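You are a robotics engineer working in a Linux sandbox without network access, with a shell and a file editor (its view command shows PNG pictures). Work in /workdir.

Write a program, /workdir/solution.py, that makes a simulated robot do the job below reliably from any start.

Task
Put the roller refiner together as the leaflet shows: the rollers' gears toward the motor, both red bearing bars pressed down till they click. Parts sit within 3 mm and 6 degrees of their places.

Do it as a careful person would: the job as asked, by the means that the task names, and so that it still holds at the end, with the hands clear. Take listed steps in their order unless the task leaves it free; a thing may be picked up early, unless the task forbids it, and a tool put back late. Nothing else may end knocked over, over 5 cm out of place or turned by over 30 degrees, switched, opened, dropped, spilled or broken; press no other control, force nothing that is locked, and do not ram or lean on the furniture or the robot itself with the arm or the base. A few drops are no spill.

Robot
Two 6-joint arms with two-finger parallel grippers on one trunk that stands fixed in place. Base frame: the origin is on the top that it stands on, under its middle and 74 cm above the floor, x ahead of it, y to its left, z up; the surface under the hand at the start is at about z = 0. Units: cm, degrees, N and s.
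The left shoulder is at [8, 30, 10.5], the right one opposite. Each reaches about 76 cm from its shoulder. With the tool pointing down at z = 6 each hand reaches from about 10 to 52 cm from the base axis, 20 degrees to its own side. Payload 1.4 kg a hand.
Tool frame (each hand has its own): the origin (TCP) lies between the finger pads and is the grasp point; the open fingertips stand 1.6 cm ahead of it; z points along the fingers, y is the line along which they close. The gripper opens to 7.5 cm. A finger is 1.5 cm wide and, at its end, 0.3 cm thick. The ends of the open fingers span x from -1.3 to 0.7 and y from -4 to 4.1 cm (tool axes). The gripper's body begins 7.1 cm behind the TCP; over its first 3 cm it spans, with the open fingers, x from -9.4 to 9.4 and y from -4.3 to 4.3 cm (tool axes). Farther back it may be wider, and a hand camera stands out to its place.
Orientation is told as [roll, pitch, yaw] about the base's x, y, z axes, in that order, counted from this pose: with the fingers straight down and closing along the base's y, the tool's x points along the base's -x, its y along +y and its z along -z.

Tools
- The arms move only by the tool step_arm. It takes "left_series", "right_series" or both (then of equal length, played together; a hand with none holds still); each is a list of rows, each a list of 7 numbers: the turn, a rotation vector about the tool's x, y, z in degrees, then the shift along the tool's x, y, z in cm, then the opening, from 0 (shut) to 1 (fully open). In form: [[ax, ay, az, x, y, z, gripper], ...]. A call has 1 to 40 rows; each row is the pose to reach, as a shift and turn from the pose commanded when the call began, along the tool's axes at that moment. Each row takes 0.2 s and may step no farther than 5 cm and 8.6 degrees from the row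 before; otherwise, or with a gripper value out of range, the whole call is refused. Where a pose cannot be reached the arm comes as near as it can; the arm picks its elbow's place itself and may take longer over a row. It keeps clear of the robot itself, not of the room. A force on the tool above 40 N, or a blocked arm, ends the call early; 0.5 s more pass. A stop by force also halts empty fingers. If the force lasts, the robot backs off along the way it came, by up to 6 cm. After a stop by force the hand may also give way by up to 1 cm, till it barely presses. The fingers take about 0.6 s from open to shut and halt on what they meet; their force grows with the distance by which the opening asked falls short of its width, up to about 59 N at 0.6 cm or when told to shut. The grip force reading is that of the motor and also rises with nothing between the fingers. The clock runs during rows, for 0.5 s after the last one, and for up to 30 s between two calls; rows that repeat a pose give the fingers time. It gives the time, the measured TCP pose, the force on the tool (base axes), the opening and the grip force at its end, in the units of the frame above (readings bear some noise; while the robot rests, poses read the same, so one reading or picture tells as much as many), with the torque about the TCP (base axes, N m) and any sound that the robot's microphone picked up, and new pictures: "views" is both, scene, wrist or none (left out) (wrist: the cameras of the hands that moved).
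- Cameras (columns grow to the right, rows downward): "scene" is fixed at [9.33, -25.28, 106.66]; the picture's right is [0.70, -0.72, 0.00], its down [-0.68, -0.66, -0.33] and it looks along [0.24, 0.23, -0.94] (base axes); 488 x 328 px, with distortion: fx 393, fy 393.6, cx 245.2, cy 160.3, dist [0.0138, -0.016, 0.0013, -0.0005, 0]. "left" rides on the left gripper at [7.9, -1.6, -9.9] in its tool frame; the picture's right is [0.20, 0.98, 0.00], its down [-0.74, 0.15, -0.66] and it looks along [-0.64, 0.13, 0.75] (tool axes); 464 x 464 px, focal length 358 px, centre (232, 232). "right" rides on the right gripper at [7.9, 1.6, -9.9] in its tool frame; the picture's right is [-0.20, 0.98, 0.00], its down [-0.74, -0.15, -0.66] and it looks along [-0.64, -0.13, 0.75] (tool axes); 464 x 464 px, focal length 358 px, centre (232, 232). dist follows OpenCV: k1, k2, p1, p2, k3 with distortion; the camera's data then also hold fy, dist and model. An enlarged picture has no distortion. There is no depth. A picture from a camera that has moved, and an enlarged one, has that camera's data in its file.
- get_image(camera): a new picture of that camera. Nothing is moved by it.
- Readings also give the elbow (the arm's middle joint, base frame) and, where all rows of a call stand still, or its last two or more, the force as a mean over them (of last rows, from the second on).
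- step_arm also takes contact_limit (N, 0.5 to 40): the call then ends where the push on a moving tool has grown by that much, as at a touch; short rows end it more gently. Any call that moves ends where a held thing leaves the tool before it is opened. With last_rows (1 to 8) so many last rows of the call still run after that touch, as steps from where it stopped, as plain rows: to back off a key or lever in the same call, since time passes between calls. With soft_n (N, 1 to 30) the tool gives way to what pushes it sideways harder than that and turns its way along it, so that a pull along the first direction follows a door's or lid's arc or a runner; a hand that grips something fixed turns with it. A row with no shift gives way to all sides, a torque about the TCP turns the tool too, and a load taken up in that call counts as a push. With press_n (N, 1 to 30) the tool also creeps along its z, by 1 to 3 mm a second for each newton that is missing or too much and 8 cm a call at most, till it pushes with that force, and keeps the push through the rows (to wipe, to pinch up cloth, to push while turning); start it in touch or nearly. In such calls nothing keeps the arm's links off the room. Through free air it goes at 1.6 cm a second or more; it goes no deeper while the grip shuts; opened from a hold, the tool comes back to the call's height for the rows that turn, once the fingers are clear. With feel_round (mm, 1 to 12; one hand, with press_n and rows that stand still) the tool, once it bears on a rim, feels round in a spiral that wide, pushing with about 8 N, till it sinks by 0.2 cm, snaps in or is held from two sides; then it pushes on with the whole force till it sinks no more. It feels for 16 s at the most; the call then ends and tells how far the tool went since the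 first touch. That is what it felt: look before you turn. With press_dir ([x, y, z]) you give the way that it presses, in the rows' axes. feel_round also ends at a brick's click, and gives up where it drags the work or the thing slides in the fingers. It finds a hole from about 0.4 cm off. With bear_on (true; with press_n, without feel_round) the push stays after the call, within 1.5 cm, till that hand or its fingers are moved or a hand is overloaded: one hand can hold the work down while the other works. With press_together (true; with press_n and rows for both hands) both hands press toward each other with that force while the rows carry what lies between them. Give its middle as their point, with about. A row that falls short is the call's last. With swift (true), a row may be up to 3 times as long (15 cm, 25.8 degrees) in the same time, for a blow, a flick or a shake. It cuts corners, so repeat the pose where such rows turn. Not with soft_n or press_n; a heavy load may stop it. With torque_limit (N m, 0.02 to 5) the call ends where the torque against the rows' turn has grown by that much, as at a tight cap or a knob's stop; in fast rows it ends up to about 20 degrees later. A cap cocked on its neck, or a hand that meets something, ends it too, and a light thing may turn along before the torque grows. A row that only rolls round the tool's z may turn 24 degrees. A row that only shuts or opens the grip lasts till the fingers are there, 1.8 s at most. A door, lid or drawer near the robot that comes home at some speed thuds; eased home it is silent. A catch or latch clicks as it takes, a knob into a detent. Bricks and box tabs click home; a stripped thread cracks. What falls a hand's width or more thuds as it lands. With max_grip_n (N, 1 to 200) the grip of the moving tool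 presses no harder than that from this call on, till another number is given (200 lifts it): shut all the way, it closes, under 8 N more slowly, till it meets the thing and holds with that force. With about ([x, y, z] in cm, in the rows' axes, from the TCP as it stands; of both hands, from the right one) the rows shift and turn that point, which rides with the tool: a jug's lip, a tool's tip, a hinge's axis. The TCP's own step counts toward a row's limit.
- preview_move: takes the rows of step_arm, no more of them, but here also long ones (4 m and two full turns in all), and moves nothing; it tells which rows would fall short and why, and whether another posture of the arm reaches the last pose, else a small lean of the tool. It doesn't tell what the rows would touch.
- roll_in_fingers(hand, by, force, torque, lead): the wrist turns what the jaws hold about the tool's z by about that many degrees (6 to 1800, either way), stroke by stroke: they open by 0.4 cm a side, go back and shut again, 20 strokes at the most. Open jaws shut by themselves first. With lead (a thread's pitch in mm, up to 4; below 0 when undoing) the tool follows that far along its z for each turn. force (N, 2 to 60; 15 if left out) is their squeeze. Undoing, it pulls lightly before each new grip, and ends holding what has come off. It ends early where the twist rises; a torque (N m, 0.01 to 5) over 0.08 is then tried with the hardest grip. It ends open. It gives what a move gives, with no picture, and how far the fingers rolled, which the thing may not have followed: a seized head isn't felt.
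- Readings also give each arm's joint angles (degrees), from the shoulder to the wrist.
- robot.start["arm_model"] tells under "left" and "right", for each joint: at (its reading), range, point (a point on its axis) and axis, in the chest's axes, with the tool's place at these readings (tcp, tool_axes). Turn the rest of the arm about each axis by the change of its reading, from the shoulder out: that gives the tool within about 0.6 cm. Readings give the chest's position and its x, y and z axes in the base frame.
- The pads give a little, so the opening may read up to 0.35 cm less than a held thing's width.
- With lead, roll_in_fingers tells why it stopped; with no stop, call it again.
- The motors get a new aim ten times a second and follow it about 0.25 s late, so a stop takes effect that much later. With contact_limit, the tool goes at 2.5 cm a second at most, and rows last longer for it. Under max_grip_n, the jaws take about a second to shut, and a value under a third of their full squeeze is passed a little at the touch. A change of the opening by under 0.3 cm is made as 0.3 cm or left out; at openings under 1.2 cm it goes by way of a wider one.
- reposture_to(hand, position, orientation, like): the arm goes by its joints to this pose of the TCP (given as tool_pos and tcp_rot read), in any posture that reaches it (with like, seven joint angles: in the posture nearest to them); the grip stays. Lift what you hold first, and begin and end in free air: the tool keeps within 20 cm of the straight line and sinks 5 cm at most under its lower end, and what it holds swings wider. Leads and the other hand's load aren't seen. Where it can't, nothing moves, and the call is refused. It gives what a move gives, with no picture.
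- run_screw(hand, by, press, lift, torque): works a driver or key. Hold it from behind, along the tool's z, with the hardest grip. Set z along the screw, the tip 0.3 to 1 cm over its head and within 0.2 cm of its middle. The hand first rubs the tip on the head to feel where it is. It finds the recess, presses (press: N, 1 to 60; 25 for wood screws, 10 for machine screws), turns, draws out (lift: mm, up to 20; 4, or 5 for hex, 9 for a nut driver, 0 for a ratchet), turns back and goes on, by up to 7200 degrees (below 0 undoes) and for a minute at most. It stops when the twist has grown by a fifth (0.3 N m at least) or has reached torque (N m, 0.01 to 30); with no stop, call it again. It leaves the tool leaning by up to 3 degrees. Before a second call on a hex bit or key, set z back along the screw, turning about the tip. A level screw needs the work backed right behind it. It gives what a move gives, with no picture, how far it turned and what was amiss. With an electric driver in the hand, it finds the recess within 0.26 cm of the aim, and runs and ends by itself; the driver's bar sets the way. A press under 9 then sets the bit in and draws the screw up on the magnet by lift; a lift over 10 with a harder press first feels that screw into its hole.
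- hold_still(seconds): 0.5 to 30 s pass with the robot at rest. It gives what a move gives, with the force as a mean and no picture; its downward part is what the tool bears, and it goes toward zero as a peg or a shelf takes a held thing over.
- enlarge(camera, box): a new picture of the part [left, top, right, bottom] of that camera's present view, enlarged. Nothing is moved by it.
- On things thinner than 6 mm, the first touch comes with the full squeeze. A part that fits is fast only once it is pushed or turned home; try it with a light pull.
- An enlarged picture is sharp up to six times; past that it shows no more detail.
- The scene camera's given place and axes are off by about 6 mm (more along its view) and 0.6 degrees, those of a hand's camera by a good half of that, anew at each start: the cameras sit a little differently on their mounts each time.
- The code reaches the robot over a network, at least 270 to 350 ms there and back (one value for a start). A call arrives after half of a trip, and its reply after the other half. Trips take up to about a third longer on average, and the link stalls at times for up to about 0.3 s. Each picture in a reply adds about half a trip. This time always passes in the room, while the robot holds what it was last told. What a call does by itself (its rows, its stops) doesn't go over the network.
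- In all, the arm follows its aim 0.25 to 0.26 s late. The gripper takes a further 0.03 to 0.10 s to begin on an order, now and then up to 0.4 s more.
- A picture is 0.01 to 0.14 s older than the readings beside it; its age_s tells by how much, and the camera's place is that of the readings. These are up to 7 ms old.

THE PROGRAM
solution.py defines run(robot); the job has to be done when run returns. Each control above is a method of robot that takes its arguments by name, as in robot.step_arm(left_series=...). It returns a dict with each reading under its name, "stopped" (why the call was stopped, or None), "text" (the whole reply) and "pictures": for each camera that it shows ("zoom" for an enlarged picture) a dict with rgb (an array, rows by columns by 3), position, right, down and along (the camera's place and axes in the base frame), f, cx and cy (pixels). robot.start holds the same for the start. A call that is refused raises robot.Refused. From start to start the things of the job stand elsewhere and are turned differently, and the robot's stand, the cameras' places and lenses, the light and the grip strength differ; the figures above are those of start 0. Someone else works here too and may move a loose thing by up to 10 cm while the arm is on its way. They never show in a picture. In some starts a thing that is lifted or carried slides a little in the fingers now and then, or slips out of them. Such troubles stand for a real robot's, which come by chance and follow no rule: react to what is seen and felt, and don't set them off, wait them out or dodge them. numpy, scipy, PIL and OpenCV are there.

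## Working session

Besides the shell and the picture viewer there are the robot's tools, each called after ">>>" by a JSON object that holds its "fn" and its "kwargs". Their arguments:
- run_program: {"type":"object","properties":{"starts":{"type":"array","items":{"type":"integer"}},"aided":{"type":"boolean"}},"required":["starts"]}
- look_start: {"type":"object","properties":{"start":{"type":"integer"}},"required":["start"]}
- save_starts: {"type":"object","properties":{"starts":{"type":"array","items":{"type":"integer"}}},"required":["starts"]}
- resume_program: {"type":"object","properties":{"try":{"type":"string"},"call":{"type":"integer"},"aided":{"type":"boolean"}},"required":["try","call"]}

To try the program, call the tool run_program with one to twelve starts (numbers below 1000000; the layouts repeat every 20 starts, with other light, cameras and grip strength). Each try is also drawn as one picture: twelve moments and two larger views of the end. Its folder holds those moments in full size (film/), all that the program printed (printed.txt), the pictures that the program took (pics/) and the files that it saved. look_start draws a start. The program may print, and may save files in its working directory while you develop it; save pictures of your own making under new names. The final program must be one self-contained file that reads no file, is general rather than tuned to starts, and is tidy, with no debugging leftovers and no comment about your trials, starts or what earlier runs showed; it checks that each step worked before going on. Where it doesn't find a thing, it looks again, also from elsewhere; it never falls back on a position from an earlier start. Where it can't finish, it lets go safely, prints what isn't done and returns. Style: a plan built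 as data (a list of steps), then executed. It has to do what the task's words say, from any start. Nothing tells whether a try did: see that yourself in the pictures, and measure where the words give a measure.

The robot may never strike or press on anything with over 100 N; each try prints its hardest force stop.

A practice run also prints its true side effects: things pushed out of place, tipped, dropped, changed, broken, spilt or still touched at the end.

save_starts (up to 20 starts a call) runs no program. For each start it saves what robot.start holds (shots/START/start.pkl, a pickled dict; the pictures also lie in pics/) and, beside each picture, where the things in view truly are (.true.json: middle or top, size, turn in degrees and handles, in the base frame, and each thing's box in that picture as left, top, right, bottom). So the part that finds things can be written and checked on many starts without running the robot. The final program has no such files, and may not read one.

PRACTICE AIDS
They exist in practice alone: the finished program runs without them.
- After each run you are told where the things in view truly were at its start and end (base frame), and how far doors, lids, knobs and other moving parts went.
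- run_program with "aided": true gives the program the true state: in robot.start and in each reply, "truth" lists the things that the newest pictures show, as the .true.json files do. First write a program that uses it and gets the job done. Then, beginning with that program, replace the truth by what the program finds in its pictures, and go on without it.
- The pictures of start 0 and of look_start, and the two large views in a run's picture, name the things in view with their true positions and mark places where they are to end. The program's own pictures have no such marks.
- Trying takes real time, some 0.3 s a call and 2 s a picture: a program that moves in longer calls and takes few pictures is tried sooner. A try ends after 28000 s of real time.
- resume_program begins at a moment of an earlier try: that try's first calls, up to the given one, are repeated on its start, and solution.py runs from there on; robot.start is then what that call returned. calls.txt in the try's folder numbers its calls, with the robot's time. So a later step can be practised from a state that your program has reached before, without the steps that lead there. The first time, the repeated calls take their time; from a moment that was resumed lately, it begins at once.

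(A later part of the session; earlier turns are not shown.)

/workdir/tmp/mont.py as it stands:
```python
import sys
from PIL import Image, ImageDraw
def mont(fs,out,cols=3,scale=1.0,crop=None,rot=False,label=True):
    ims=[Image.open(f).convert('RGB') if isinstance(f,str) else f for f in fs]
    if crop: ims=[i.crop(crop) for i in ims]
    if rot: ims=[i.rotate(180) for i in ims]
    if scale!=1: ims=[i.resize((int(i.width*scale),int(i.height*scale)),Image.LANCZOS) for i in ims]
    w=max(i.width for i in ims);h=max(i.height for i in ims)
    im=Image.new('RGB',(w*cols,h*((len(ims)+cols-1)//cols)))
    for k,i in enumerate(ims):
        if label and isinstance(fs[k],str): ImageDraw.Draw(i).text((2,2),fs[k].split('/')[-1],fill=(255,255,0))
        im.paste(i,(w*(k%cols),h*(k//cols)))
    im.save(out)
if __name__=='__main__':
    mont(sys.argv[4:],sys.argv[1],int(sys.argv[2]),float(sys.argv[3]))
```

>>> {"fn": "run_program", "kwargs": {"starts": [0], "aided": true}}

```text
start 0: the program crashed; ended at 2 s after 2 calls; force stops 0; side effects: none; picture: runs/005_start0/film.png
truly, at the start (base frame, cm): drip pan middle [30.3, 23.0, 1.7], turned -90.0 degrees; refiner roller middle [42.6, 16.0, 4.0], turned -90.0 degrees; refiner roller middle [42.6, 23.0, 4.0], turned -90.0 degrees; refiner roller middle [42.6, 30.0, 4.0], turned -90.0 degrees; feed hopper middle [45.2, -21.7, 3.0], turned -66.0 degrees; take-off chute middle [49.5, -39.2, 1.7], turned 82.0 degrees; bearing bar middle [36.3, -25.3, 1.5], turned -99.0 degrees; bearing bar middle [15.2, -9.2, 0.6], turned -123.0 degrees; roller refiner middle [38.1, -2.1, 6.2], turned -90.0 degrees; roller kit board middle [37.5, -2.5, 2.2], turned -90.0 degrees; refiner leaflet middle [65.5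, 1.2, 13.3], turned -93.0 degrees
truly, at the end (base frame, cm): drip pan middle [30.3, 23.0, 1.7], turned -90.0 degrees; refiner roller middle [42.6, 16.0, 4.0], turned -90.0 degrees; refiner roller middle [42.6, 23.0, 4.0], turned -90.0 degrees; refiner roller middle [42.6, 30.0, 4.0], turned -90.0 degrees; feed hopper middle [45.2, -21.7, 3.0], turned -66.0 degrees; take-off chute middle [49.5, -39.2, 1.7], turned 82.0 degrees; bearing bar middle [36.3, -25.3, 1.5], turned -99.0 degrees; bearing bar middle [15.2, -9.2, 0.6], turned -123.0 degrees; roller refiner middle [38.1, -2.1, 6.2], turned -90.0 degrees; roller kit board middle [37.5, -2.5, 2.2], turned -90.0 degrees; refiner leaflet middle [65.5, 1.2, 13.3], turned -93.0 degrees
/workdir/runs/005_start0 ['.link', 'solution.py', 'printed.txt', 'pics'] True 3.13.15 (main, Aug  5 2026, 12:25:43) [GCC 15.3.0] 2
mm 0.06937408447265625
start 0.0 None [39.73, 29.67, 11.52] [-0.1, 0.8, 0.1] [0.4, 25.3, 0.0, 76.0, 79.5, 89.9, 0.5] [-0.4, -0.2, -0.4] 7.49
hold 1.0 None [39.73, 29.64, 11.52] [-0.1, 0.8, 0.0] [0.5, 25.3, 0.0, 76.0, 79.5, 89.9, 0.5] [0.6, 0.3, 0.2] 7.49
time: 1.0
left_tool_pos: [39.73, 29.64, 11.52]
left_tcp_rot: [-0.1, 0.8, 0.0]
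left_wrist_force: [0.6, 0.3, 0.2]
left_mean force: [-0.28, 0.06, -0.12]
left_moment: [0.03, 0.02, -0.03]
left_opening: 7.49
left_grasp_force: 0.1
left_joint angles: [0.5, 25.3, 0.0, 76.0, 79.5, 89.9, 0.5]
left_elbow: [19.31, 29.89, 34.4]
right_tool_pos: [39.68, -29.61, 12.06]
right_tcp_rot: [0.2, 1.8, -0.1]
right_wrist_force: [0.2, 0.2, -0.4]
right_mean force: [0.04, -0.08, 0.02]
right_moment: [0.01, -0.01, 0.0]
right_opening: 7.49
right_grasp_force: 0.1
right_joint angles: [0.5, 26.2, 0.0, 73.6, 82.0, 89.8, 0.6]
right_elbow: [19.7, -29.9, 34.18]
left joints allow a turn about the tool's z of: [120.0, -120.0]
chest position: [-0.01, -0.0, 10.49]
chest axes: [[1.0, 0.0, 0.0], [0.0, 1.0, 0.0], [0.0, 0.0, 1.0]]
dict_keys(['stopped', 'text', 'time', 'left_tool_pos', 'left_tcp_rot', 'left_wrist_force', 'left_mean force', 'left_moment', 'left_opening', 'left_grasp_force', 'left_joint angles', 'left_elbow', 'right_tool_pos', 'right_tcp_rot', 'right_wrist_force', 'right_mean force', 'right_moment', 'right_opening', 'right_grasp_force', 'right_joint angles', 'right_elbow', "left joints allow a turn about the tool's z of", 'chest position', 'chest axes', 'truth', 'pictures'])
Traceback (most recent call last):
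  File "solution.py", line 10, in run
    r=robot.reposture_to(hand='left',position=[35,15,22],orientation=[0,0,0]);show('repost',r);print(r['text'])
Refused: it found no way there; nothing moved
```

```bash
cd /workdir; cut -c1-420 runs/005_start0/printed.txt
```

```text
/workdir/runs/005_start0 ['.link', 'solution.py', 'printed.txt', 'pics'] True 3.13.15 (main, Aug  5 2026, 12:25:43) [GCC 15.3.0] 2
mm 0.06937408447265625
start 0.0 None [39.73, 29.67, 11.52] [-0.1, 0.8, 0.1] [0.4, 25.3, 0.0, 76.0, 79.5, 89.9, 0.5] [-0.4, -0.2, -0.4] 7.49
hold 1.0 None [39.73, 29.64, 11.52] [-0.1, 0.8, 0.0] [0.5, 25.3, 0.0, 76.0, 79.5, 89.9, 0.5] [0.6, 0.3, 0.2] 7.49
time: 1.0
left_tool_pos: [39.73, 29.64, 11.52]
left_tcp_rot: [-0.1, 0.8, 0.0]
left_wrist_force: [0.6, 0.3, 0.2]
left_mean force: [-0.28, 0.06, -0.12]
left_moment: [0.03, 0.02, -0.03]
left_opening: 7.49
left_grasp_force: 0.1
left_joint angles: [0.5, 25.3, 0.0, 76.0, 79.5, 89.9, 0.5]
left_elbow: [19.31, 29.89, 34.4]
right_tool_pos: [39.68, -29.61, 12.06]
right_tcp_rot: [0.2, 1.8, -0.1]
right_wrist_force: [0.2, 0.2, -0.4]
right_mean force: [0.04, -0.08, 0.02]
right_moment: [0.01, -0.01, 0.0]
right_opening: 7.49
right_grasp_force: 0.1
right_joint angles: [0.5, 26.2, 0.0, 73.6, 82.0, 89.8, 0.6]
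right_elbow: [19.7, -29.9, 34.18]
left joints allow a turn about the tool's z of: [120.0, -120.0]
chest position: [-0.01, -0.0, 10.49]
chest axes: [[1.0, 0.0, 0.0], [0.0, 1.0, 0.0], [0.0, 0.0, 1.0]]
dict_keys(['stopped', 'text', 'time', 'left_tool_pos', 'left_tcp_rot', 'left_wrist_force', 'left_mean force', 'left_moment', 'left_opening', 'left_grasp_force', 'left_joint angles', 'left_elbow', 'right_tool_pos', 'right_tcp_rot', 'right_wrist_force', 'right_mean force', 'right_moment', 'right_opening', 'right_grasp_force', 'right_joint angles', 'right_elbow', "left joints allow a turn about the tool's z of", 'chest 
Traceback (most recent call last):
  File "solution.py", line 10, in run
    r=robot.reposture_to(hand='left',position=[35,15,22],orientation=[0,0,0]);show('repost',r);print(r['text'])
Refused: it found no way there; nothing moved
```

```bash
mkdir -p /workdir/dev; cd /workdir; cat > dev/kin.py <<'E'
import numpy as np
from scipy.spatial.transform import Rotation as Rot
DOWN=np.diag([-1.,1.,-1.])
def rx(a):
    c,s=np.cos(np.radians(a)),np.sin(np.radians(a));return np.array([[1,0,0],[0,c,-s],[0,s,c]])
def ry(a):
    c,s=np.cos(np.radians(a)),np.sin(np.radians(a));return np.array([[c,0,s],[0,1,0],[-s,0,c]])
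def rz(a):
    c,s=np.cos(np.radians(a)),np.sin(np.radians(a));return np.array([[c,-s,0],[s,c,0],[0,0,1]])
def pose(R=None,p=(0,0,0)):
    T=np.eye(4)
    if R is not None:T[:3,:3]=R
    T[:3,3]=p;return T
def inv(T):
    return pose(T[:3,:3].T,-T[:3,:3].T@T[:3,3])
def rpy2R(o): return rz(o[2])@ry(o[1])@rx(o[0])@DOWN
def R2rpy(R): return Rot.from_matrix(R@DOWN).as_euler('xyz',degrees=True)
def rv(R): return Rot.from_matrix(R).as_rotvec(degrees=True)
BASE={'left':np.array([6,30,10.5]),'right':np.array([6,-30,10.5])}
LO=np.array([-148,-88,2,-88,-88,-118.]);HI=np.array([148,118,175,88,88,118.])
def canon(hand,j):
    s=1 if hand=='right' else -1
    return np.array([s*j[0],j[1],j[3],j[4],s*(j[5]-90),s*j[6]])
def uncanon(hand,q):
    s=1 if hand=='right' else -1
    return [s*q[0],q[1],0,q[2],q[3],90+s*q[4],s*q[5]]
def chain(hand,q):
    T=pose(rz(q[0]),BASE[hand]);out=[T]
    T=T@pose(ry(q[1]),(2,0,0));out.append(T)
    T=T@pose(ry(q[2]),(0,0,26.4));out.append(T)
    T=T@pose(ry(q[3]),(-6,0,24.5));out.append(T)
    T=T@pose(rx(q[4]),(0,0,7.405));out.append(T)
    T=T@pose(rz(q[5]));out.append(T)
    T=T@pose(None,(4.4,0,16.635));out.append(T)
    return out
def fk(hand,q): return chain(hand,q)[-1]
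L2=26.4;L3=np.hypot(6,24.5);B3=np.degrees(np.arctan2(6,24.5))
def ik(hand,T,margin=0):
    R=T[:3,:3];W=T[:3,3]-R@np.array([4.4,0,16.635])-BASE[hand]
    q1=np.degrees(np.arctan2(W[1],W[0]));Rl=rz(-q1)@R
    z=Rl[:,2];q5=np.degrees(np.arcsin(np.clip(-z[1],-1,1)));phi=np.degrees(np.arctan2(z[0],z[2]))%360
    M=rx(-q5)@ry(-phi)@Rl;q6=np.degrees(np.arctan2(M[1,0],M[0,0]))
    r=np.hypot(W[0],W[1])-2-7.405*np.sin(np.radians(phi));h=W[2]-7.405*np.cos(np.radians(phi))
    c=(r*r+h*h-L2*L2-L3*L3)/(2*L2*L3)
    if abs(c)>1:return None
    e=np.arccos(c);q2=np.degrees(np.arctan2(r,h)-np.arctan2(L3*np.sin(e),L2+L3*np.cos(e)));q3=np.degrees(e)+B3
    q=np.array([q1,q2,q3,phi-q2-q3,q5,q6])
    if (q<LO+margin).any() or (q>HI-margin).any():return None
    return q
def read_pose(r,hand): return pose(rpy2R(r[hand+'_tcp_rot']),r[hand+'_tool_pos'])
def read_q(r,hand): return canon(hand,r[hand+'_joint angles'])
E
cat > tmp/k.py <<'E'
import sys,pickle;sys.path.insert(0,'dev')
from kin import *
np.set_printoptions(precision=2,suppress=True,linewidth=150)
for s in (0,2,14,10):
    d=pickle.load(open(f'shots/{s}/start.pkl','rb'))
    for h in ('left','right'):
        q=canon(h,d['arm_model'][h]['at']);T=fk(h,q)
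        print(h,q,T[:3,3],R2rpy(T[:3,:3]),d[h+'_tool_pos'],d[h+'_tcp_rot'],ik(h,T)-q)
        c=d['pictures'][h];C=pose(np.c_[c['right'],c['down'],c['along']],c['position']);X=inv(read_pose(d,h))@C;print(X[:3,3],rv(X[:3,:3]))
for z in (2,6,10,14,18,22,26,30):
  print(z,end=': ')
  for p in (10,0,-10,-20,-30,-45):
    ok=[x for x in range(0,80) if ik('right',pose(rpy2R([0,p,0]),(6+x,-30,z))) is not None]
    print(p,(min(ok),max(ok)) if ok else None,end='  ')
  print()
E
python3 tmp/k.py
```

```text
left [-0.44 25.27 76.01 79.53  0.12 -0.51] [39.73 29.67 11.49] [-0.11  0.81  0.07] [39.73, 29.67, 11.52] [-0.1, 0.8, 0.1] [ 0.  0.  0. -0. -0.  0.]
[  7.99  -1.64 -10.  ] [-34.36 -27.87  74.71]
right [ 0.45 26.2  73.56 82.02 -0.23  0.59] [ 39.67 -29.62  12.06] [ 0.21  1.78 -0.14] [39.67, -29.63, 12.06] [0.2, 1.8, -0.1] [ 0. -0.  0.  0.  0.  0.]
[ 8.    1.68 -9.96] [-29.57 -36.16  96.84]
left [-0.44 25.23 76.   80.45  0.23 -0.53] [39.35 29.64 11.59] [-0.21  1.68  0.09] [39.34, 29.62, 11.6] [-0.2, 1.7, 0.1] [-0. -0.  0.  0.  0. -0.]
[  7.92  -1.72 -10.01] [-34.33 -27.94  74.7 ]
right [-55.23   2.47 103.18  73.92   0.66 -55.03] [ 17.71 -53.53  12.03] [-0.73  0.29 -0.2 ] [17.69, -53.53, 12.05] [-0.7, 0.3, -0.2] [ 0. -0.  0.  0.  0.  0.]
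[ 7.95  1.55 -9.95] [-29.45 -36.22  96.81]
left [-0.36 25.09 77.37 78.26  0.47 -0.43] [39.71 29.62 11.  ] [-0.46  0.72  0.07] [39.71, 29.64, 11.01] [-0.5, 0.7, 0.1] [-0. -0.  0. -0.  0. -0.]
[  7.84  -1.57 -10.02] [-34.33 -27.89  74.76]
right [-58.87   1.49 103.04  75.29   0.59 -59.15] [ 15.92 -54.06  12.55] [-0.46  0.41  0.28] [15.94, -54.06, 12.55] [-0.4, 0.4, 0.3] [-0.  0. -0.  0.  0. -0.]
[ 7.81  1.71 -9.96] [-29.41 -36.23  96.84]
left [-0.38 25.22 76.07 80.03 -0.59 -0.56] [39.5  29.91 11.54] [0.6  1.31 0.18] [39.5, 29.91, 11.54] [0.6, 1.3, 0.2] [-0. -0.  0. -0.  0. -0.]
[  7.79  -1.66 -10.04] [-34.24 -27.96  74.77]
right [ 0.47 26.28 73.46 82.02 -0.43  0.43] [ 39.71 -29.57  12.05] [0.42 1.76 0.04] [39.7, -29.57, 12.06] [0.4, 1.8, 0.0] [ 0. -0.  0. -0.  0.  0.]
[ 7.8   1.54 -9.97] [-29.43 -36.26  96.82]
2: 10 (0, 41)  0 (0, 46)  -10 (0, 50)  -20 (2, 55)  -30 (6, 59)  -45 (13, 66)  
6: 10 (0, 38)  0 (1, 44)  -10 (2, 49)  -20 (2, 53)  -30 (5, 58)  -45 (11, 65)  
10: 10 (4, 33)  0 (4, 41)  -10 (4, 47)  -20 (4, 52)  -30 (5, 56)  -45 (9, 63)  
14: 10 (13, 25)  0 (9, 36)  -10 (7, 44)  -20 (6, 49)  -30 (5, 54)  -45 (9, 61)  
18: 10 None  0 None  -10 (12, 38)  -20 (9, 46)  -30 (7, 51)  -45 (9, 59)  
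22: 10 None  0 None  -10 None  -20 (14, 41)  -30 (10, 48)  -45 (9, 56)  
26: 10 None  0 None  -10 None  -20 (26, 29)  -30 (15, 44)  -45 (9, 53)  
30: 10 None  0 None  -10 None  -20 None  -30 (24, 34)  -45 (11, 48)  
```

```bash
cd /workdir; cat > dev/mv.py <<'E'
import pickle
from kin import *
np.set_printoptions(precision=2,suppress=True,linewidth=170)
class Rig:
    def __init__(s,robot):
        s.robot=robot;s.r=robot.start;s.cmd={h:read_pose(s.r,h) for h in BASE};s.grip={h:1.0 for h in BASE};s.log=[];s.n=0
    def sync(s,h,T):
        s.r=s.robot.reposture_to(hand=h,position=list(map(float,T[:3,3])),orientation=list(map(float,R2rpy(T[:3,:3]))));s.cmd[h]=T
    def rows(s,h,Ts,grip=None,**kw):
        if grip is not None:s.grip[h]=grip
        for i in range(0,len(Ts),40):
            part=Ts[i:i+40];I=inv(s.cmd[h])
            rows=[[*map(float,rv((I@T)[:3,:3])),*map(float,(I@T)[:3,3]),s.grip[h]] for T in part]
            s.r=s.robot.step_arm(**{h+'_series':rows},views='none',**kw);s.cmd[h]=part[-1]
            if s.r['stopped']:print('STOP',s.r['stopped']);s.cmd[h]=read_pose(s.r,h);break
        return s.r
    def goq(s,h,q,speed=1.0,**kw):
        q0=ik(h,s.cmd[h],-20)
        n=1
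        while True:
            Ts=[fk(h,q0+(q-q0)*k/n) for k in range(n+1)]
            if all(np.linalg.norm(a[:3,3]-b[:3,3])<3.5*speed and np.linalg.norm(rv(a[:3,:3].T@b[:3,:3]))<7*speed for a,b in zip(Ts,Ts[1:])):break
            n+=1
        return s.rows(h,Ts[1:],**kw)
    def go(s,h,T,**kw):
        q=ik(h,T);assert q is not None,T
        return s.goq(h,q,**kw)
    def line(s,h,T,step=1.5,**kw):
        A=s.cmd[h];w=rv(A[:3,:3].T@T[:3,:3]);n=int(max(np.linalg.norm(T[:3,3]-A[:3,3])/step,np.linalg.norm(w)/5))+1
        return s.rows(h,[pose(A[:3,:3]@Rot.from_rotvec(w*k/n,degrees=True).as_matrix(),A[:3,3]+(T[:3,3]-A[:3,3])*k/n) for k in range(1,n+1)],**kw)
    def show(s,h,tag=''):
        T=read_pose(s.r,h);qc=ik(h,s.cmd[h],-20)
        print(tag,h,'t',s.r['time'],'dp',T[:3,3]-s.cmd[h][:3,3],'dq',read_q(s.r,h)-qc if qc is not None else None,'F',s.r[h+'_wrist_force'],s.r[h+'_opening'])
    def shot(s,cam,box=None,tag=''):
        r=s.robot.get_image(camera=cam) if box is None else s.robot.enlarge(camera=cam,box=list(map(float,box)))
        p=r['pictures'][cam if box is None else 'zoom']
        s.log.append(dict(tag=tag,cam=cam,box=box,pic=p,r={k:v for k,v in s.r.items() if k!='pictures'},truth=r.get('truth'),cmd={k:v.copy() for k,v in s.cmd.items()}))
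        return p
    def save(s): pickle.dump(s.log,open('log.pkl','wb'))
E
cat > solution.py <<'E'
import sys,time;sys.path.insert(0,'/workdir/dev')
from mv import *
def run(robot):
    g=Rig(robot);h='right';t=time.time()
    T=pose(rpy2R([0,-20,0]),(36,-24,17));g.sync(h,T);g.show(h,'sync')
    g.r=robot.hold_still(seconds=2);g.show(h,'still')
    for ax in range(3):
      for sgn in (1,-1):
        for k in range(7):
            T=T.copy();T[ax,3]+=0.2*sgn;g.rows(h,[T]);g.show(h,f'ax{ax} {sgn}')
    print(time.time()-t)
    for k in range(3):
        g.go(h,pose(rpy2R([0,-30,30]),(40,-12,22)));g.show(h,'far')
        g.go(h,T);g.show(h,'back');g.r=robot.hold_still(seconds=1);g.show(h,'still')
    print(time.time()-t)
    r=robot.preview_move(right_series=[[0,0,0,-20,0,0,1]]);print(r['text'])
    t=time.time();r=robot.get_image(camera='right');print(time.time()-t,list(r.keys()),r['text'])
    t=time.time();r=robot.enlarge(camera='right',box=[100,100,200,200]);print(time.time()-t,list(r.keys()),r['text'],r['pictures']['zoom']['rgb'].shape)
E
```

```text
(no output)
```

>>> {"fn": "run_program", "kwargs": {"starts": [0]}}

```text
start 0: the program ran to its end; ended at 68 s after 56 calls; force stops 0; side effects: none; picture: runs/006_start0/film.png
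truly, at the start (base frame, cm): drip pan middle [30.3, 23.0, 1.7], turned -90.0 degrees; refiner roller middle [42.6, 16.0, 4.0], turned -90.0 degrees; refiner roller middle [42.6, 23.0, 4.0], turned -90.0 degrees; refiner roller middle [42.6, 30.0, 4.0], turned -90.0 degrees; feed hopper middle [45.2, -21.7, 3.0], turned -66.0 degrees; take-off chute middle [49.5, -39.2, 1.7], turned 82.0 degrees; bearing bar middle [36.3, -25.3, 1.5], turned -99.0 degrees; bearing bar middle [15.2, -9.2, 0.6], turned -123.0 degrees; roller refiner middle [38.1, -2.1, 6.2], turned -90.0 degrees; roller kit board middle [37.5, -2.5, 2.2], turned -90.0 degrees; refiner leaflet middle [65.5, 1.2, 13.3], turned -93.0 degrees
truly, at the end (base frame, cm): drip pan middle [30.3, 23.0, 1.7], turned -90.0 degrees; refiner roller middle [42.6, 16.0, 4.0], turned -90.0 degrees; refiner roller middle [42.6, 23.0, 4.0], turned -90.0 degrees; refiner roller middle [42.6, 30.0, 4.0], turned -90.0 degrees; feed hopper middle [45.2, -21.7, 3.0], turned -66.0 degrees; take-off chute middle [49.5, -39.2, 1.7], turned 82.0 degrees; bearing bar middle [36.3, -25.3, 1.5], turned -99.0 degrees; bearing bar middle [15.2, -9.2, 0.6], turned -123.0 degrees; roller refiner middle [38.1, -2.1, 6.2], turned -90.0 degrees; roller kit board middle [37.5, -2.5, 2.2], turned -90.0 degrees; refiner leaflet middle [65.5, 1.2, 13.3], turned -93.0 degrees
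9.9 dp [-0.04  0.03 -0.24] dq [ 0.19  0.1   0.46 -0.26  0.25  0.09] F [-1.0, -0.1, -2.1] 7.49
ax2 1 right t 41.0 dp [-0.03  0.01 -0.17] dq [ 0.19  0.01  0.42 -0.23  0.25  0.09] F [-2.2, -0.4, -1.8] 7.49
ax2 1 right t 42.1 dp [0.04 0.02 0.03] dq [ 0.19 -0.09  0.08 -0.19  0.25  0.09] F [-1.4, 0.7, 0.1] 7.49
ax2 -1 right t 43.2 dp [0.04 0.02 0.23] dq [ 0.19  0.01 -0.48  0.27  0.25  0.09] F [-0.5, -0.3, 0.3] 7.49
ax2 -1 right t 44.2 dp [0.06 0.03 0.34] dq [ 0.19  0.1  -0.84  0.54  0.25  0.09] F [0.8, 1.0, 2.7] 7.49
ax2 -1 right t 45.3 dp [0.06 0.03 0.31] dq [ 0.19  0.19 -0.79  0.6   0.25  0.09] F [0.9, 0.7, 1.8] 7.49
ax2 -1 right t 46.4 dp [0.04 0.05 0.19] dq [ 0.19  0.28 -0.64  0.56  0.25  0.09] F [3.7, 1.3, 2.8] 7.49
ax2 -1 right t 47.4 dp [0.03 0.03 0.14] dq [ 0.19  0.36 -0.68  0.52  0.25  0.09] F [3.4, 0.2, 1.4] 7.49
ax2 -1 right t 48.5 dp [0.05 0.03 0.1 ] dq [ 0.19  0.44 -0.62  0.49  0.25  0.09] F [1.5, 0.2, 2.3] 7.49
ax2 -1 right t 49.6 dp [0.01 0.04 0.01] dq [ 0.19  0.51 -0.56  0.55  0.25  0.09] F [1.9, 0.7, 1.9] 7.49
31.53464698791504
far right t 51.5 dp [-0.28 -0.34 -0.13] dq [-0.32 -0.66  1.02 -0.08 -0.01  0.16] F [-3.6, -1.4, -4.2] 7.49
back right t 53.5 dp [ 0.24  0.22 -0.03] dq [ 0.29  0.61 -0.56 -0.05 -0.15 -0.31] F [0.1, 0.9, -0.3] 7.49
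still right t 55.3 dp [ 0.23  0.21 -0.03] dq [ 0.29  0.61 -0.46 -0.05 -0.15 -0.31] F [2.3, 1.8, 1.4] 7.49
far right t 57.2 dp [-0.1  -0.26 -0.  ] dq [-0.22 -0.46  0.52 -0.08  0.19  0.26] F [-3.9, -1.8, -3.2] 7.49
back right t 59.1 dp [0.09 0.17 0.01] dq [ 0.19  0.31 -0.26 -0.05 -0.25 -0.31] F [4.4, 1.7, 2.1] 7.49
still right t 61.0 dp [ 0.05  0.15 -0.01] dq [ 0.19  0.21 -0.16  0.05 -0.25 -0.31] F [2.0, 1.5, 1.8] 7.49
far right t 62.9 dp [-0.18 -0.33  0.05] dq [-0.22 -0.46  0.32  0.32  0.39  0.16] F [-3.9, -2.2, -5.6] 7.49
back right t 64.8 dp [ 0.06  0.19 -0.09] dq [ 0.09  0.31 -0.16  0.05 -0.35 -0.31] F [3.0, 1.7, 2.5] 7.49
still right t 66.7 dp [ 0.06  0.19 -0.09] dq [ 0.09  0.31 -0.16  0.05 -0.35 -0.31] F [1.3, 0.6, 0.9] 7.49
41.478705406188965
right hand would fall short: row 1 (row 1: joint 4 at its end (1 is at the shoulder); short by 7.1 cm and 0.0 degrees; no clear posture reaches the last pose from here; it does with the tool turned by [0.0, -15.0, 0.0] degrees about the base axes)
1.1711132526397705 ['stopped', 'text', 'taken', 'pictures'] taken
0.8308515548706055 ['stopped', 'text', '4.64 times; it has an f, cx and cy of its own', 'pictures'] 4.64 times; it has an f, cx and cy of its own (464, 464, 3)
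```

```bash
cd /workdir; head -38 runs/006_start0/printed.txt | cut -c1-130
```

```text
sync right t 1.2 dp [0.18 0.01 0.29] dq [-0.11  0.21 -0.86  0.35 -0.25 -0.11] F [1.5, -0.9, 1.6] 7.49
still right t 4.1 dp [ 0.06 -0.01  0.14] dq [-0.21  0.21 -0.46  0.25 -0.35 -0.21] F [1.1, -0.2, 1.4] 7.49
ax0 1 right t 5.1 dp [-0.13 -0.01  0.13] dq [-0.13 -0.21 -0.04  0.26 -0.32 -0.14] F [-0.3, 0.3, 0.1] 7.49
ax0 1 right t 6.2 dp [-0.25 -0.04 -0.04] dq [-0.15 -0.23  0.28  0.36 -0.29 -0.06] F [-2.9, -0.4, -2.0] 7.49
ax0 1 right t 7.3 dp [-0.3   0.02 -0.12] dq [ 0.03 -0.16  0.41  0.26 -0.27  0.01] F [-1.6, -0.3, -0.8] 7.49
ax0 1 right t 8.4 dp [-0.31  0.03 -0.12] dq [ 0.01 -0.18  0.44  0.26 -0.24  0.09] F [-2.1, -0.3, -1.9] 7.49
ax0 1 right t 9.4 dp [-0.27  0.05 -0.12] dq [ 0.08 -0.21  0.38  0.26 -0.22  0.16] F [-0.2, -0.3, -0.3] 7.49
ax0 1 right t 10.6 dp [-0.33  0.01 -0.08] dq [ 0.06 -0.43  0.62  0.15 -0.19  0.13] F [-1.1, 1.0, -0.1] 7.49
ax0 1 right t 11.6 dp [-0.43  0.1  -0.16] dq [ 0.23 -0.46  0.76  0.14 -0.07  0.2 ] F [-4.7, -1.1, -2.7] 7.49
ax0 -1 right t 12.7 dp [-0.22  0.08 -0.15] dq [ 0.16 -0.03  0.32  0.15 -0.19  0.13] F [-1.7, 0.4, -1.5] 7.49
ax0 -1 right t 13.8 dp [-0.02  0.06 -0.15] dq [-0.02  0.39 -0.12  0.16 -0.22  0.06] F [1.1, 0.8, 0.5] 7.49
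ax0 -1 right t 14.9 dp [ 0.1   0.1  -0.14] dq [ 0.01  0.62 -0.36  0.16 -0.24 -0.01] F [2.8, 0.4, 1.6] 7.49
ax0 -1 right t 16.0 dp [ 0.12  0.05 -0.13] dq [-0.07  0.64 -0.39  0.16 -0.27 -0.09] F [2.4, 0.2, 1.8] 7.49
ax0 -1 right t 17.1 dp [ 0.27  0.05 -0.01] dq [-0.05  0.87 -0.82  0.16 -0.29 -0.16] F [2.4, 0.7, 2.0] 7.49
ax0 -1 right t 18.3 dp [ 0.16  0.06 -0.07] dq [-0.03  0.69 -0.54  0.16 -0.22 -0.24] F [3.8, 1.0, 1.6] 7.49
ax0 -1 right t 19.4 dp [ 0.13  0.   -0.09] dq [-0.11  0.61 -0.46  0.15 -0.25 -0.31] F [2.7, -0.2, 1.9] 7.49
ax1 1 right t 20.4 dp [ 0.11 -0.08 -0.06] dq [-0.3   0.52 -0.36  0.12 -0.38 -0.48] F [0.7, -0.7, 0.9] 7.49
ax1 1 right t 21.5 dp [ 0.07 -0.01 -0.08] dq [-0.18  0.41 -0.25  0.09 -0.31 -0.44] F [2.1, -0.8, -0.1] 7.49
ax1 1 right t 22.6 dp [ 0.03 -0.05 -0.08] dq [-0.26  0.31 -0.15  0.06 -0.33 -0.5 ] F [1.0, -0.7, 0.8] 7.49
ax1 1 right t 23.7 dp [ 0.   -0.07 -0.08] dq [-0.24  0.2   0.06  0.03 -0.36 -0.46] F [1.5, 0.7, 1.1] 7.49
ax1 1 right t 24.8 dp [-0.04 -0.1  -0.1 ] dq [-0.23  0.09  0.07 -0.   -0.39 -0.52] F [-0.1, -1.3, -0.4] 7.49
ax1 1 right t 25.9 dp [-0.08 -0.11 -0.08] dq [-0.3  -0.02  0.19 -0.03 -0.31 -0.48] F [-0.8, -0.8, -0.6] 7.49
ax1 1 right t 26.9 dp [-0.1  -0.12 -0.07] dq [-0.28 -0.14  0.31 -0.07 -0.34 -0.54] F [-0.1, -1.3, -0.2] 7.49
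ax1 -1 right t 28.0 dp [-0.09  0.04 -0.07] dq [-0.   -0.02  0.29 -0.03 -0.21 -0.18] F [0.8, -0.4, 0.4] 7.49
ax1 -1 right t 29.1 dp [-0.07  0.13 -0.07] dq [ 0.17  0.09  0.17 -0.   -0.09  0.18] F [0.3, 0.6, -0.2] 7.49
ax1 -1 right t 30.2 dp [-0.03  0.14 -0.06] dq [ 0.26  0.2  -0.04  0.03  0.04  0.14] F [1.1, 0.8, 0.8] 7.49
ax1 -1 right t 31.2 dp [-0.01  0.21 -0.08] dq [ 0.44  0.31 -0.15  0.06  0.07  0.3 ] F [0.4, 1.3, 0.2] 7.49
ax1 -1 right t 32.3 dp [ 0.04  0.14 -0.08] dq [ 0.32  0.41 -0.25  0.09  0.19  0.26] F [0.7, 1.7, 1.6] 7.49
ax1 -1 right t 33.4 dp [ 0.1   0.09 -0.07] dq [ 0.2   0.42 -0.26  0.12  0.22  0.22] F [1.3, 0.7, 0.7] 7.49
ax1 -1 right t 34.5 dp [ 0.13  0.1  -0.06] dq [ 0.29  0.51 -0.36  0.15  0.25  0.29] F [2.1, 1.4, 1.0] 7.49
ax2 1 right t 35.5 dp [ 0.11  0.06 -0.26] dq [ 0.19  0.44  0.18 -0.21  0.25  0.19] F [1.5, 1.9, 0.3] 7.49
ax2 1 right t 36.6 dp [-0.07  0.02 -0.46] dq [ 0.19  0.36  0.62 -0.28  0.25  0.09] F [0.2, 1.2, -1.2] 7.49
ax2 1 right t 37.7 dp [-0.04  0.03 -0.44] dq [ 0.19  0.28  0.66 -0.44  0.25  0.09] F [0.0, 0.0, -2.4] 7.49
ax2 1 right t 38.8 dp [ 0.03  0.05 -0.22] dq [ 0.19  0.19  0.31 -0.3   0.25  0.09] F [-0.8, 0.7, -1.2] 7.49
ax2 1 right t 39.9 dp [-0.04  0.03 -0.24] dq [ 0.19  0.1   0.46 -0.26  0.25  0.09] F [-1.0, -0.1, -2.1] 7.49
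ax2 1 right t 41.0 dp [-0.03  0.01 -0.17] dq [ 0.19  0.01  0.42 -0.23  0.25  0.09] F [-2.2, -0.4, -1.8] 7.49
ax2 1 right t 42.1 dp [0.04 0.02 0.03] dq [ 0.19 -0.09  0.08 -0.19  0.25  0.09] F [-1.4, 0.7, 0.1] 7.49
ax2 -1 right t 43.2 dp [0.04 0.02 0.23] dq [ 0.19  0.01 -0.48  0.27  0.25  0.09] F [-0.5, -0.3, 0.3] 7.49
```

```bash
cd /workdir; cat > dev/collect.py <<'E'
from mv import *
def campose(c): return pose(np.c_[c['right'],c['down'],c['along']],c['position'])
def safe(h,q,zmin):
    C=chain(h,q);T=C[-1]
    pts=np.array([[x,y,z,1] for x,y,z in [(0,4,1.6),(0,-4,1.6),(9.5,3,-9),(9.5,-3,-9),(-8,9,-7),(-8,-9,-7),(0,9,-7),(0,-9,-7)]])@T.T
    pts=np.r_[pts[:,:3],[c[:3,3] for c in C[2:]]]
    if (pts[:,2]<zmin).any():return False
    if (pts[:,0]>50+np.clip(pts[:,2],0,30)*0.3).any():return False
    if (np.hypot(pts[:,0],pts[:,1])<14).any():return False
    s=1 if h=='left' else -1
    if (s*pts[:,1]<-14).any():return False
    return True
def views(g,h,X,target,n,dist,zmin,rng,tries=30000):
    c=[]
    for k in range(tries):
        d=rng.normal(size=3);d[2]=-abs(d[2])-0.15;d/=np.linalg.norm(d)
        cam=np.array(target)-d*rng.uniform(*dist)
        ray=np.array([rng.uniform(-.2,.2),rng.uniform(-.38,-.25),1]);ray/=np.linalg.norm(ray)
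        R=Rot.from_rotvec(d*rng.uniform(-np.pi,np.pi)).as_matrix()@Rot.align_vectors([d],[ray])[0].as_matrix()
        q=ik(h,pose(R,cam)@inv(X),4)
        if q is not None and abs(q[4])<60 and safe(h,q,zmin):c.append((d,q))
        if len(c)>300:break
    if not c:return []
    out=[min(c,key=lambda a:a[0][2])]
    while len(out)<n: out.append(max(c,key=lambda a:min(np.linalg.norm(a[0]-b[0]) for b in out)))
    return [q for d,q in out]
def travel(g,h,q,zmin,rng):
    q0=ik(h,g.cmd[h],-20)
    def ok(a,b):return all(safe(h,a+(b-a)*t,zmin-1) for t in np.linspace(0.1,1,15))
    if ok(q0,q):g.goq(h,q);return True
    for k in range(300):
        m=(q0+q)/2+rng.normal(size=6)*[15,20,20,20,10,10]
        if (m>LO+3).all() and (m<HI-3).all() and ok(q0,m) and ok(m,q):g.goq(h,m);g.goq(h,q);return True
    return False
def collect(robot,jobs):
    g=Rig(robot);rng=np.random.default_rng(1);X={}
    park={'left':np.array([35,0,70,60,0,0.]),'right':np.array([-35,0,70,60,0,0.])}
    for h in BASE:
        X[h]=inv(g.cmd[h])@campose(robot.start['pictures'][h])
        T=g.cmd[h].copy();T[2,3]+=2;g.sync(h,T);g.goq(h,park[h])
    things=robot.start['truth']
    for h,name,idx,n,dist,zmin,tiles in jobs:
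        th=[t for t in things if t['name']==name][idx]
        for q in views(g,h,X[h],th['centre'],n,dist,zmin,rng):
            if not travel(g,h,q,zmin,rng):print('no path');continue
            g.r=robot.hold_still(seconds=0.5)
            g.shot(h,tag=f'{name}{idx}')
            m=[t for t in g.log[-1]['truth'] if t['name']==name and np.allclose(t['centre'],th['centre'],atol=.3) and 'box' in t]
            if not m:continue
            l,t,r,b=m[0]['box'];s=min(max(r-l,b-t)*1.05,464);l=np.clip((l+r-s)/2,0,464-s);t=np.clip((t+b-s)/2,0,464-s)
            for i in range(tiles):
                for j in range(tiles):
                    g.shot(h,[l+j*s/tiles,t+i*s/tiles,l+(j+1)*s/tiles,t+(i+1)*s/tiles],tag=f'{name}{idx}')
        travel(g,h,park[h],zmin,rng)
    g.save()
E
cat > solution.py <<'E'
import sys;sys.path.insert(0,'/workdir/dev')
from collect import *
def run(robot):
    collect(robot,[('right','roller refiner',0,7,(26,34),14,3),('left','roller refiner',0,7,(26,34),14,3),
     ('left','refiner roller',1,5,(18,26),10,2),('left','drip pan',0,5,(20,28),10,2),
     ('right','feed hopper',0,6,(15,24),9,1),('right','take-off chute',0,7,(15,24),9,1),('right','bearing bar',0,6,(16,24),9,2)])
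E
```

```text
(no output)
```

>>> {"fn": "run_program", "kwargs": {"starts": [15], "aided": true}}

```text
start 15: the program crashed; ended at 263 s after 137 calls; force stops 1, the hardest at 40 N; side effects: none; picture: runs/007_start15/film.png
truly, at the start (base frame, cm): drip pan middle [20.3, 23.0, 1.7], turned -90.0 degrees; refiner roller middle [32.6, 16.0, 4.0], turned -90.0 degrees; refiner roller middle [32.6, 23.0, 4.0], turned -90.0 degrees; refiner roller middle [32.6, 30.0, 4.0], turned -90.0 degrees; feed hopper middle [28.4, -19.2, 3.0], turned -104.0 degrees; take-off chute middle [33.5, -33.8, 3.6], turned -90.0 degrees; bearing bar middle [24.4, -35.7, 1.5], turned 62.0 degrees; bearing bar middle [4.4, -13.8, 0.6], turned -32.0 degrees; refiner leaflet middle [56.5, -7.3, 13.3], turned -97.0 degrees; roller refiner middle [28.1, -2.1, 6.2], turned -90.0 degrees; roller kit board middle [27.5, -2.5, 2.2], turned -90.0 degrees
truly, at the end (base frame, cm): drip pan middle [20.3, 23.0, 1.7], turned -90.0 degrees; refiner roller middle [32.6, 16.0, 4.0], turned -90.0 degrees; refiner roller middle [32.6, 23.0, 4.0], turned -90.0 degrees; refiner roller middle [32.6, 30.0, 4.0], turned -90.0 degrees; feed hopper middle [28.4, -19.2, 3.0], turned -104.0 degrees; take-off chute middle [33.5, -33.8, 3.6], turned -90.0 degrees; bearing bar middle [24.4, -35.7, 1.5], turned 62.0 degrees; roller refiner middle [28.1, -2.1, 6.2], turned -90.0 degrees; roller kit board middle [27.5, -2.5, 2.2], turned -90.0 degrees
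STOP stopped in row 10 (right hand): the force on the tool passed its limit at 40 N (the readings are from after the stop); the commanded pose is now the measured one
Traceback (most recent call last):
  File "solution.py", line 4, in run
    collect(robot,[('right','roller refiner',0,7,(26,34),14,3),('left','roller refiner',0,7,(26,34),14,3),
    ~~~~~~~^^^^^^^^^^^^^^^^^^^^^^^^^^^^^^^^^^^^^^^^^^^^^^^^^^^^^^^^^^^^^^^^^^^^^^^^^^^^^^^^^^^^^^^^^^^^^^^
  File "/workdir/dev/collect.py", line 45, in collect
    if not travel(g,h,q,zmin,rng):print('no path');continue
           ~~~~~~^^^^^^^^^^^^^^^^
  File "/workdir/dev/collect.py", line 33, in travel
    if (m>LO+3).all() and (m<HI-3).all() and ok(q0,m) and ok(m,q):g.goq(h,m);g.goq(h,q);return True
                                                                             ~~~~~^^^^^
  File "/workdir/dev/mv.py", line 21, in goq
    Ts=[fk(h,q0+(q-q0)*k/n) for k in range(n+1)]
                 ~^~~
TypeError: unsupported operand type(s) for -: 'float' and 'NoneType'
```

View /workdir/runs/007_start15/film.png

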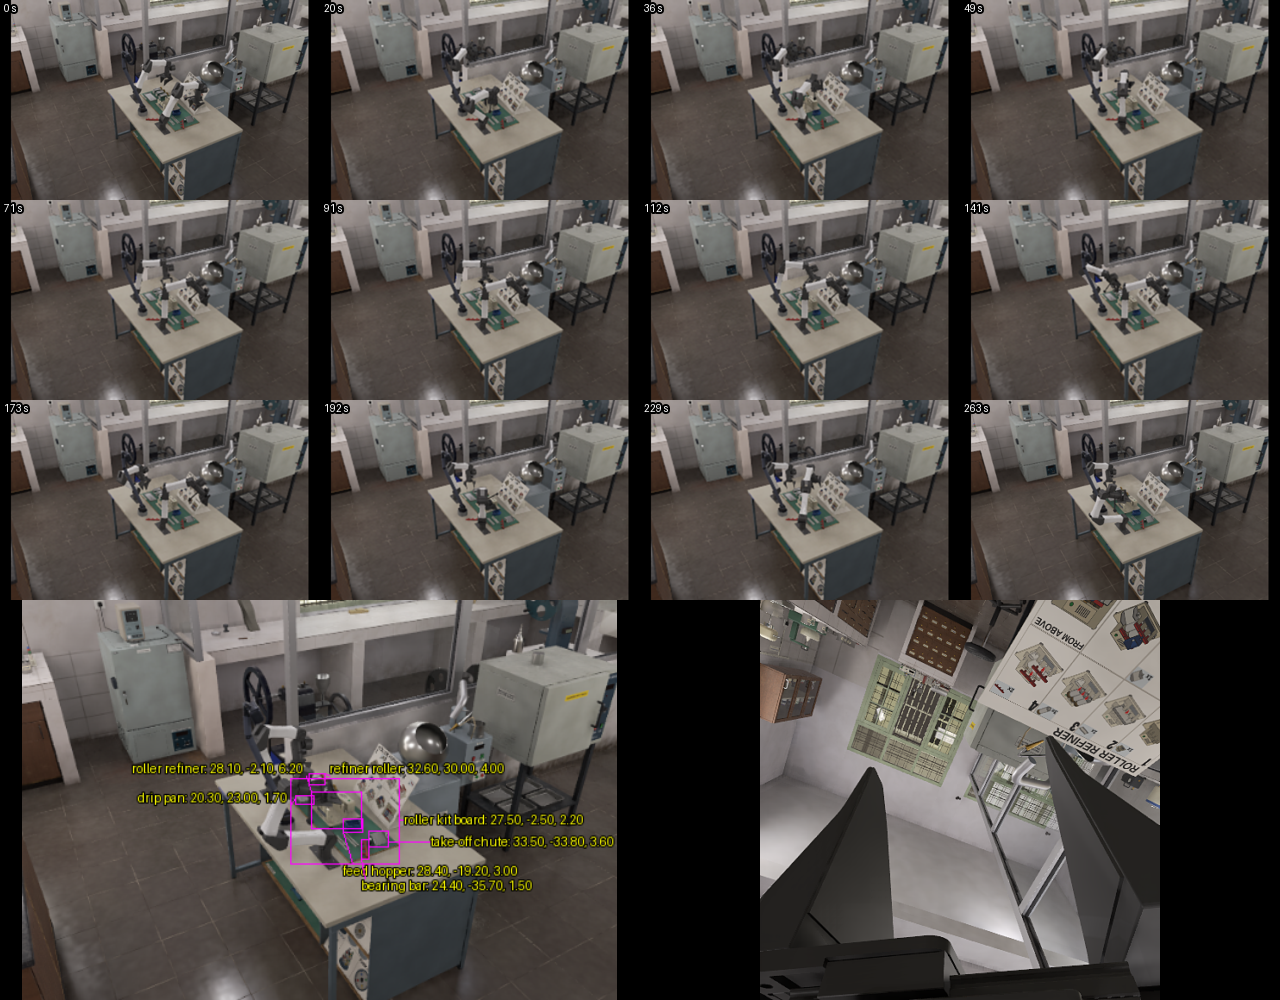

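```bash
cd /workdir; ls runs/007_start15/pics/*.png | grep -v zoom | tr '\n' ' '; python3 tmp/mont.py tmp/z.png 4 0.9 $(ls runs/007_start15/pics/*.png | grep -v zoom | grep -v 000_)
```

```text
runs/007_start15/pics/000_left.png runs/007_start15/pics/000_right.png runs/007_start15/pics/000_scene.png runs/007_start15/pics/009_right.png runs/007_start15/pics/013_right.png runs/007_start15/pics/017_right.png runs/007_start15/pics/021_right.png runs/007_start15/pics/026_right.png runs/007_start15/pics/032_right.png runs/007_start15/pics/037_right.png runs/007_start15/pics/043_left.png runs/007_start15/pics/047_left.png runs/007_start15/pics/051_left.png runs/007_start15/pics/055_left.png runs/007_start15/pics/059_left.png runs/007_start15/pics/064_left.png runs/007_start15/pics/069_left.png runs/007_start15/pics/074_left.png runs/007_start15/pics/079_left.png runs/007_start15/pics/084_left.png runs/007_start15/pics/087_left.png runs/007_start15/pics/091_left.png runs/007_start15/pics/096_left.png runs/007_start15/pics/099_left.png runs/007_start15/pics/103_left.png runs/007_start15/pics/106_left.png runs/007_start15/pics/109_left.png runs/007_start15/pics/115_right.png runs/007_start15/pics/119_right.png runs/007_start15/pics/124_right.png runs/007_start15/pics/128_right.png runs/007_start15/pics/133_right.png runs/007_start15/pics/136_right.png runs/007_start15/pics/141_right.png runs/007_start15/pics/144_right.png runs/007_start15/pics/148_right.png runs/007_start15/pics/152_right.png runs/007_start15/pics/155_right.png runs/007_start15/pics/158_right.png runs/007_start15/pics/161_right.png runs/007_start15/pics/166_right.png 
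```

View /workdir/tmp/z.png

```text
read_image /workdir/tmp/z.png failed: ret.returncode=1, ret.stderr=b'convert: the picture is 1668x4170 pixels; each side may be at most 4096\n'
```

```bash
cd /workdir; python3 tmp/mont.py tmp/z.png 8 0.45 $(ls runs/007_start15/pics/*.png | grep -v zoom | grep -v 000_); cat runs/007_start15/printed.txt | head -20; tail -12 runs/007_start15/calls.txt; ls runs/007_start15/pics | head -20
```

```text
STOP stopped in row 10 (right hand): the force on the tool passed its limit at 40 N (the readings are from after the stop); the commanded pose is now the measured one
Traceback (most recent call last):
  File "solution.py", line 4, in run
    collect(robot,[('right','roller refiner',0,7,(26,34),14,3),('left','roller refiner',0,7,(26,34),14,3),
    ~~~~~~~^^^^^^^^^^^^^^^^^^^^^^^^^^^^^^^^^^^^^^^^^^^^^^^^^^^^^^^^^^^^^^^^^^^^^^^^^^^^^^^^^^^^^^^^^^^^^^^
  File "/workdir/dev/collect.py", line 45, in collect
    if not travel(g,h,q,zmin,rng):print('no path');continue
           ~~~~~~^^^^^^^^^^^^^^^^
  File "/workdir/dev/collect.py", line 33, in travel
    if (m>LO+3).all() and (m<HI-3).all() and ok(q0,m) and ok(m,q):g.goq(h,m);g.goq(h,q);return True
                                                                             ~~~~~^^^^^
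  File "/workdir/dev/mv.py", line 21, in goq
126 244.3 s get_image
127 245.4 s step_arm
128 246.8 s hold_still
129 247.1 s get_image
130 248.5 s step_arm
131 249.8 s hold_still
132 250.1 s get_image
133 251.3 s step_arm
134 256.8 s step_arm
135 258.1 s hold_still
136 258.5 s get_image
137 262.9 s step_arm
000_left.json
000_left.png
000_right.json
000_right.png
000_scene.json
000_scene.png
009_right.json
009_right.png
013_right.json
013_right.png
017_right.json
017_right.png
021_right.json
021_right.png
026_right.json
026_right.png
032_right.json
032_right.png
037_right.json
037_right.png
```

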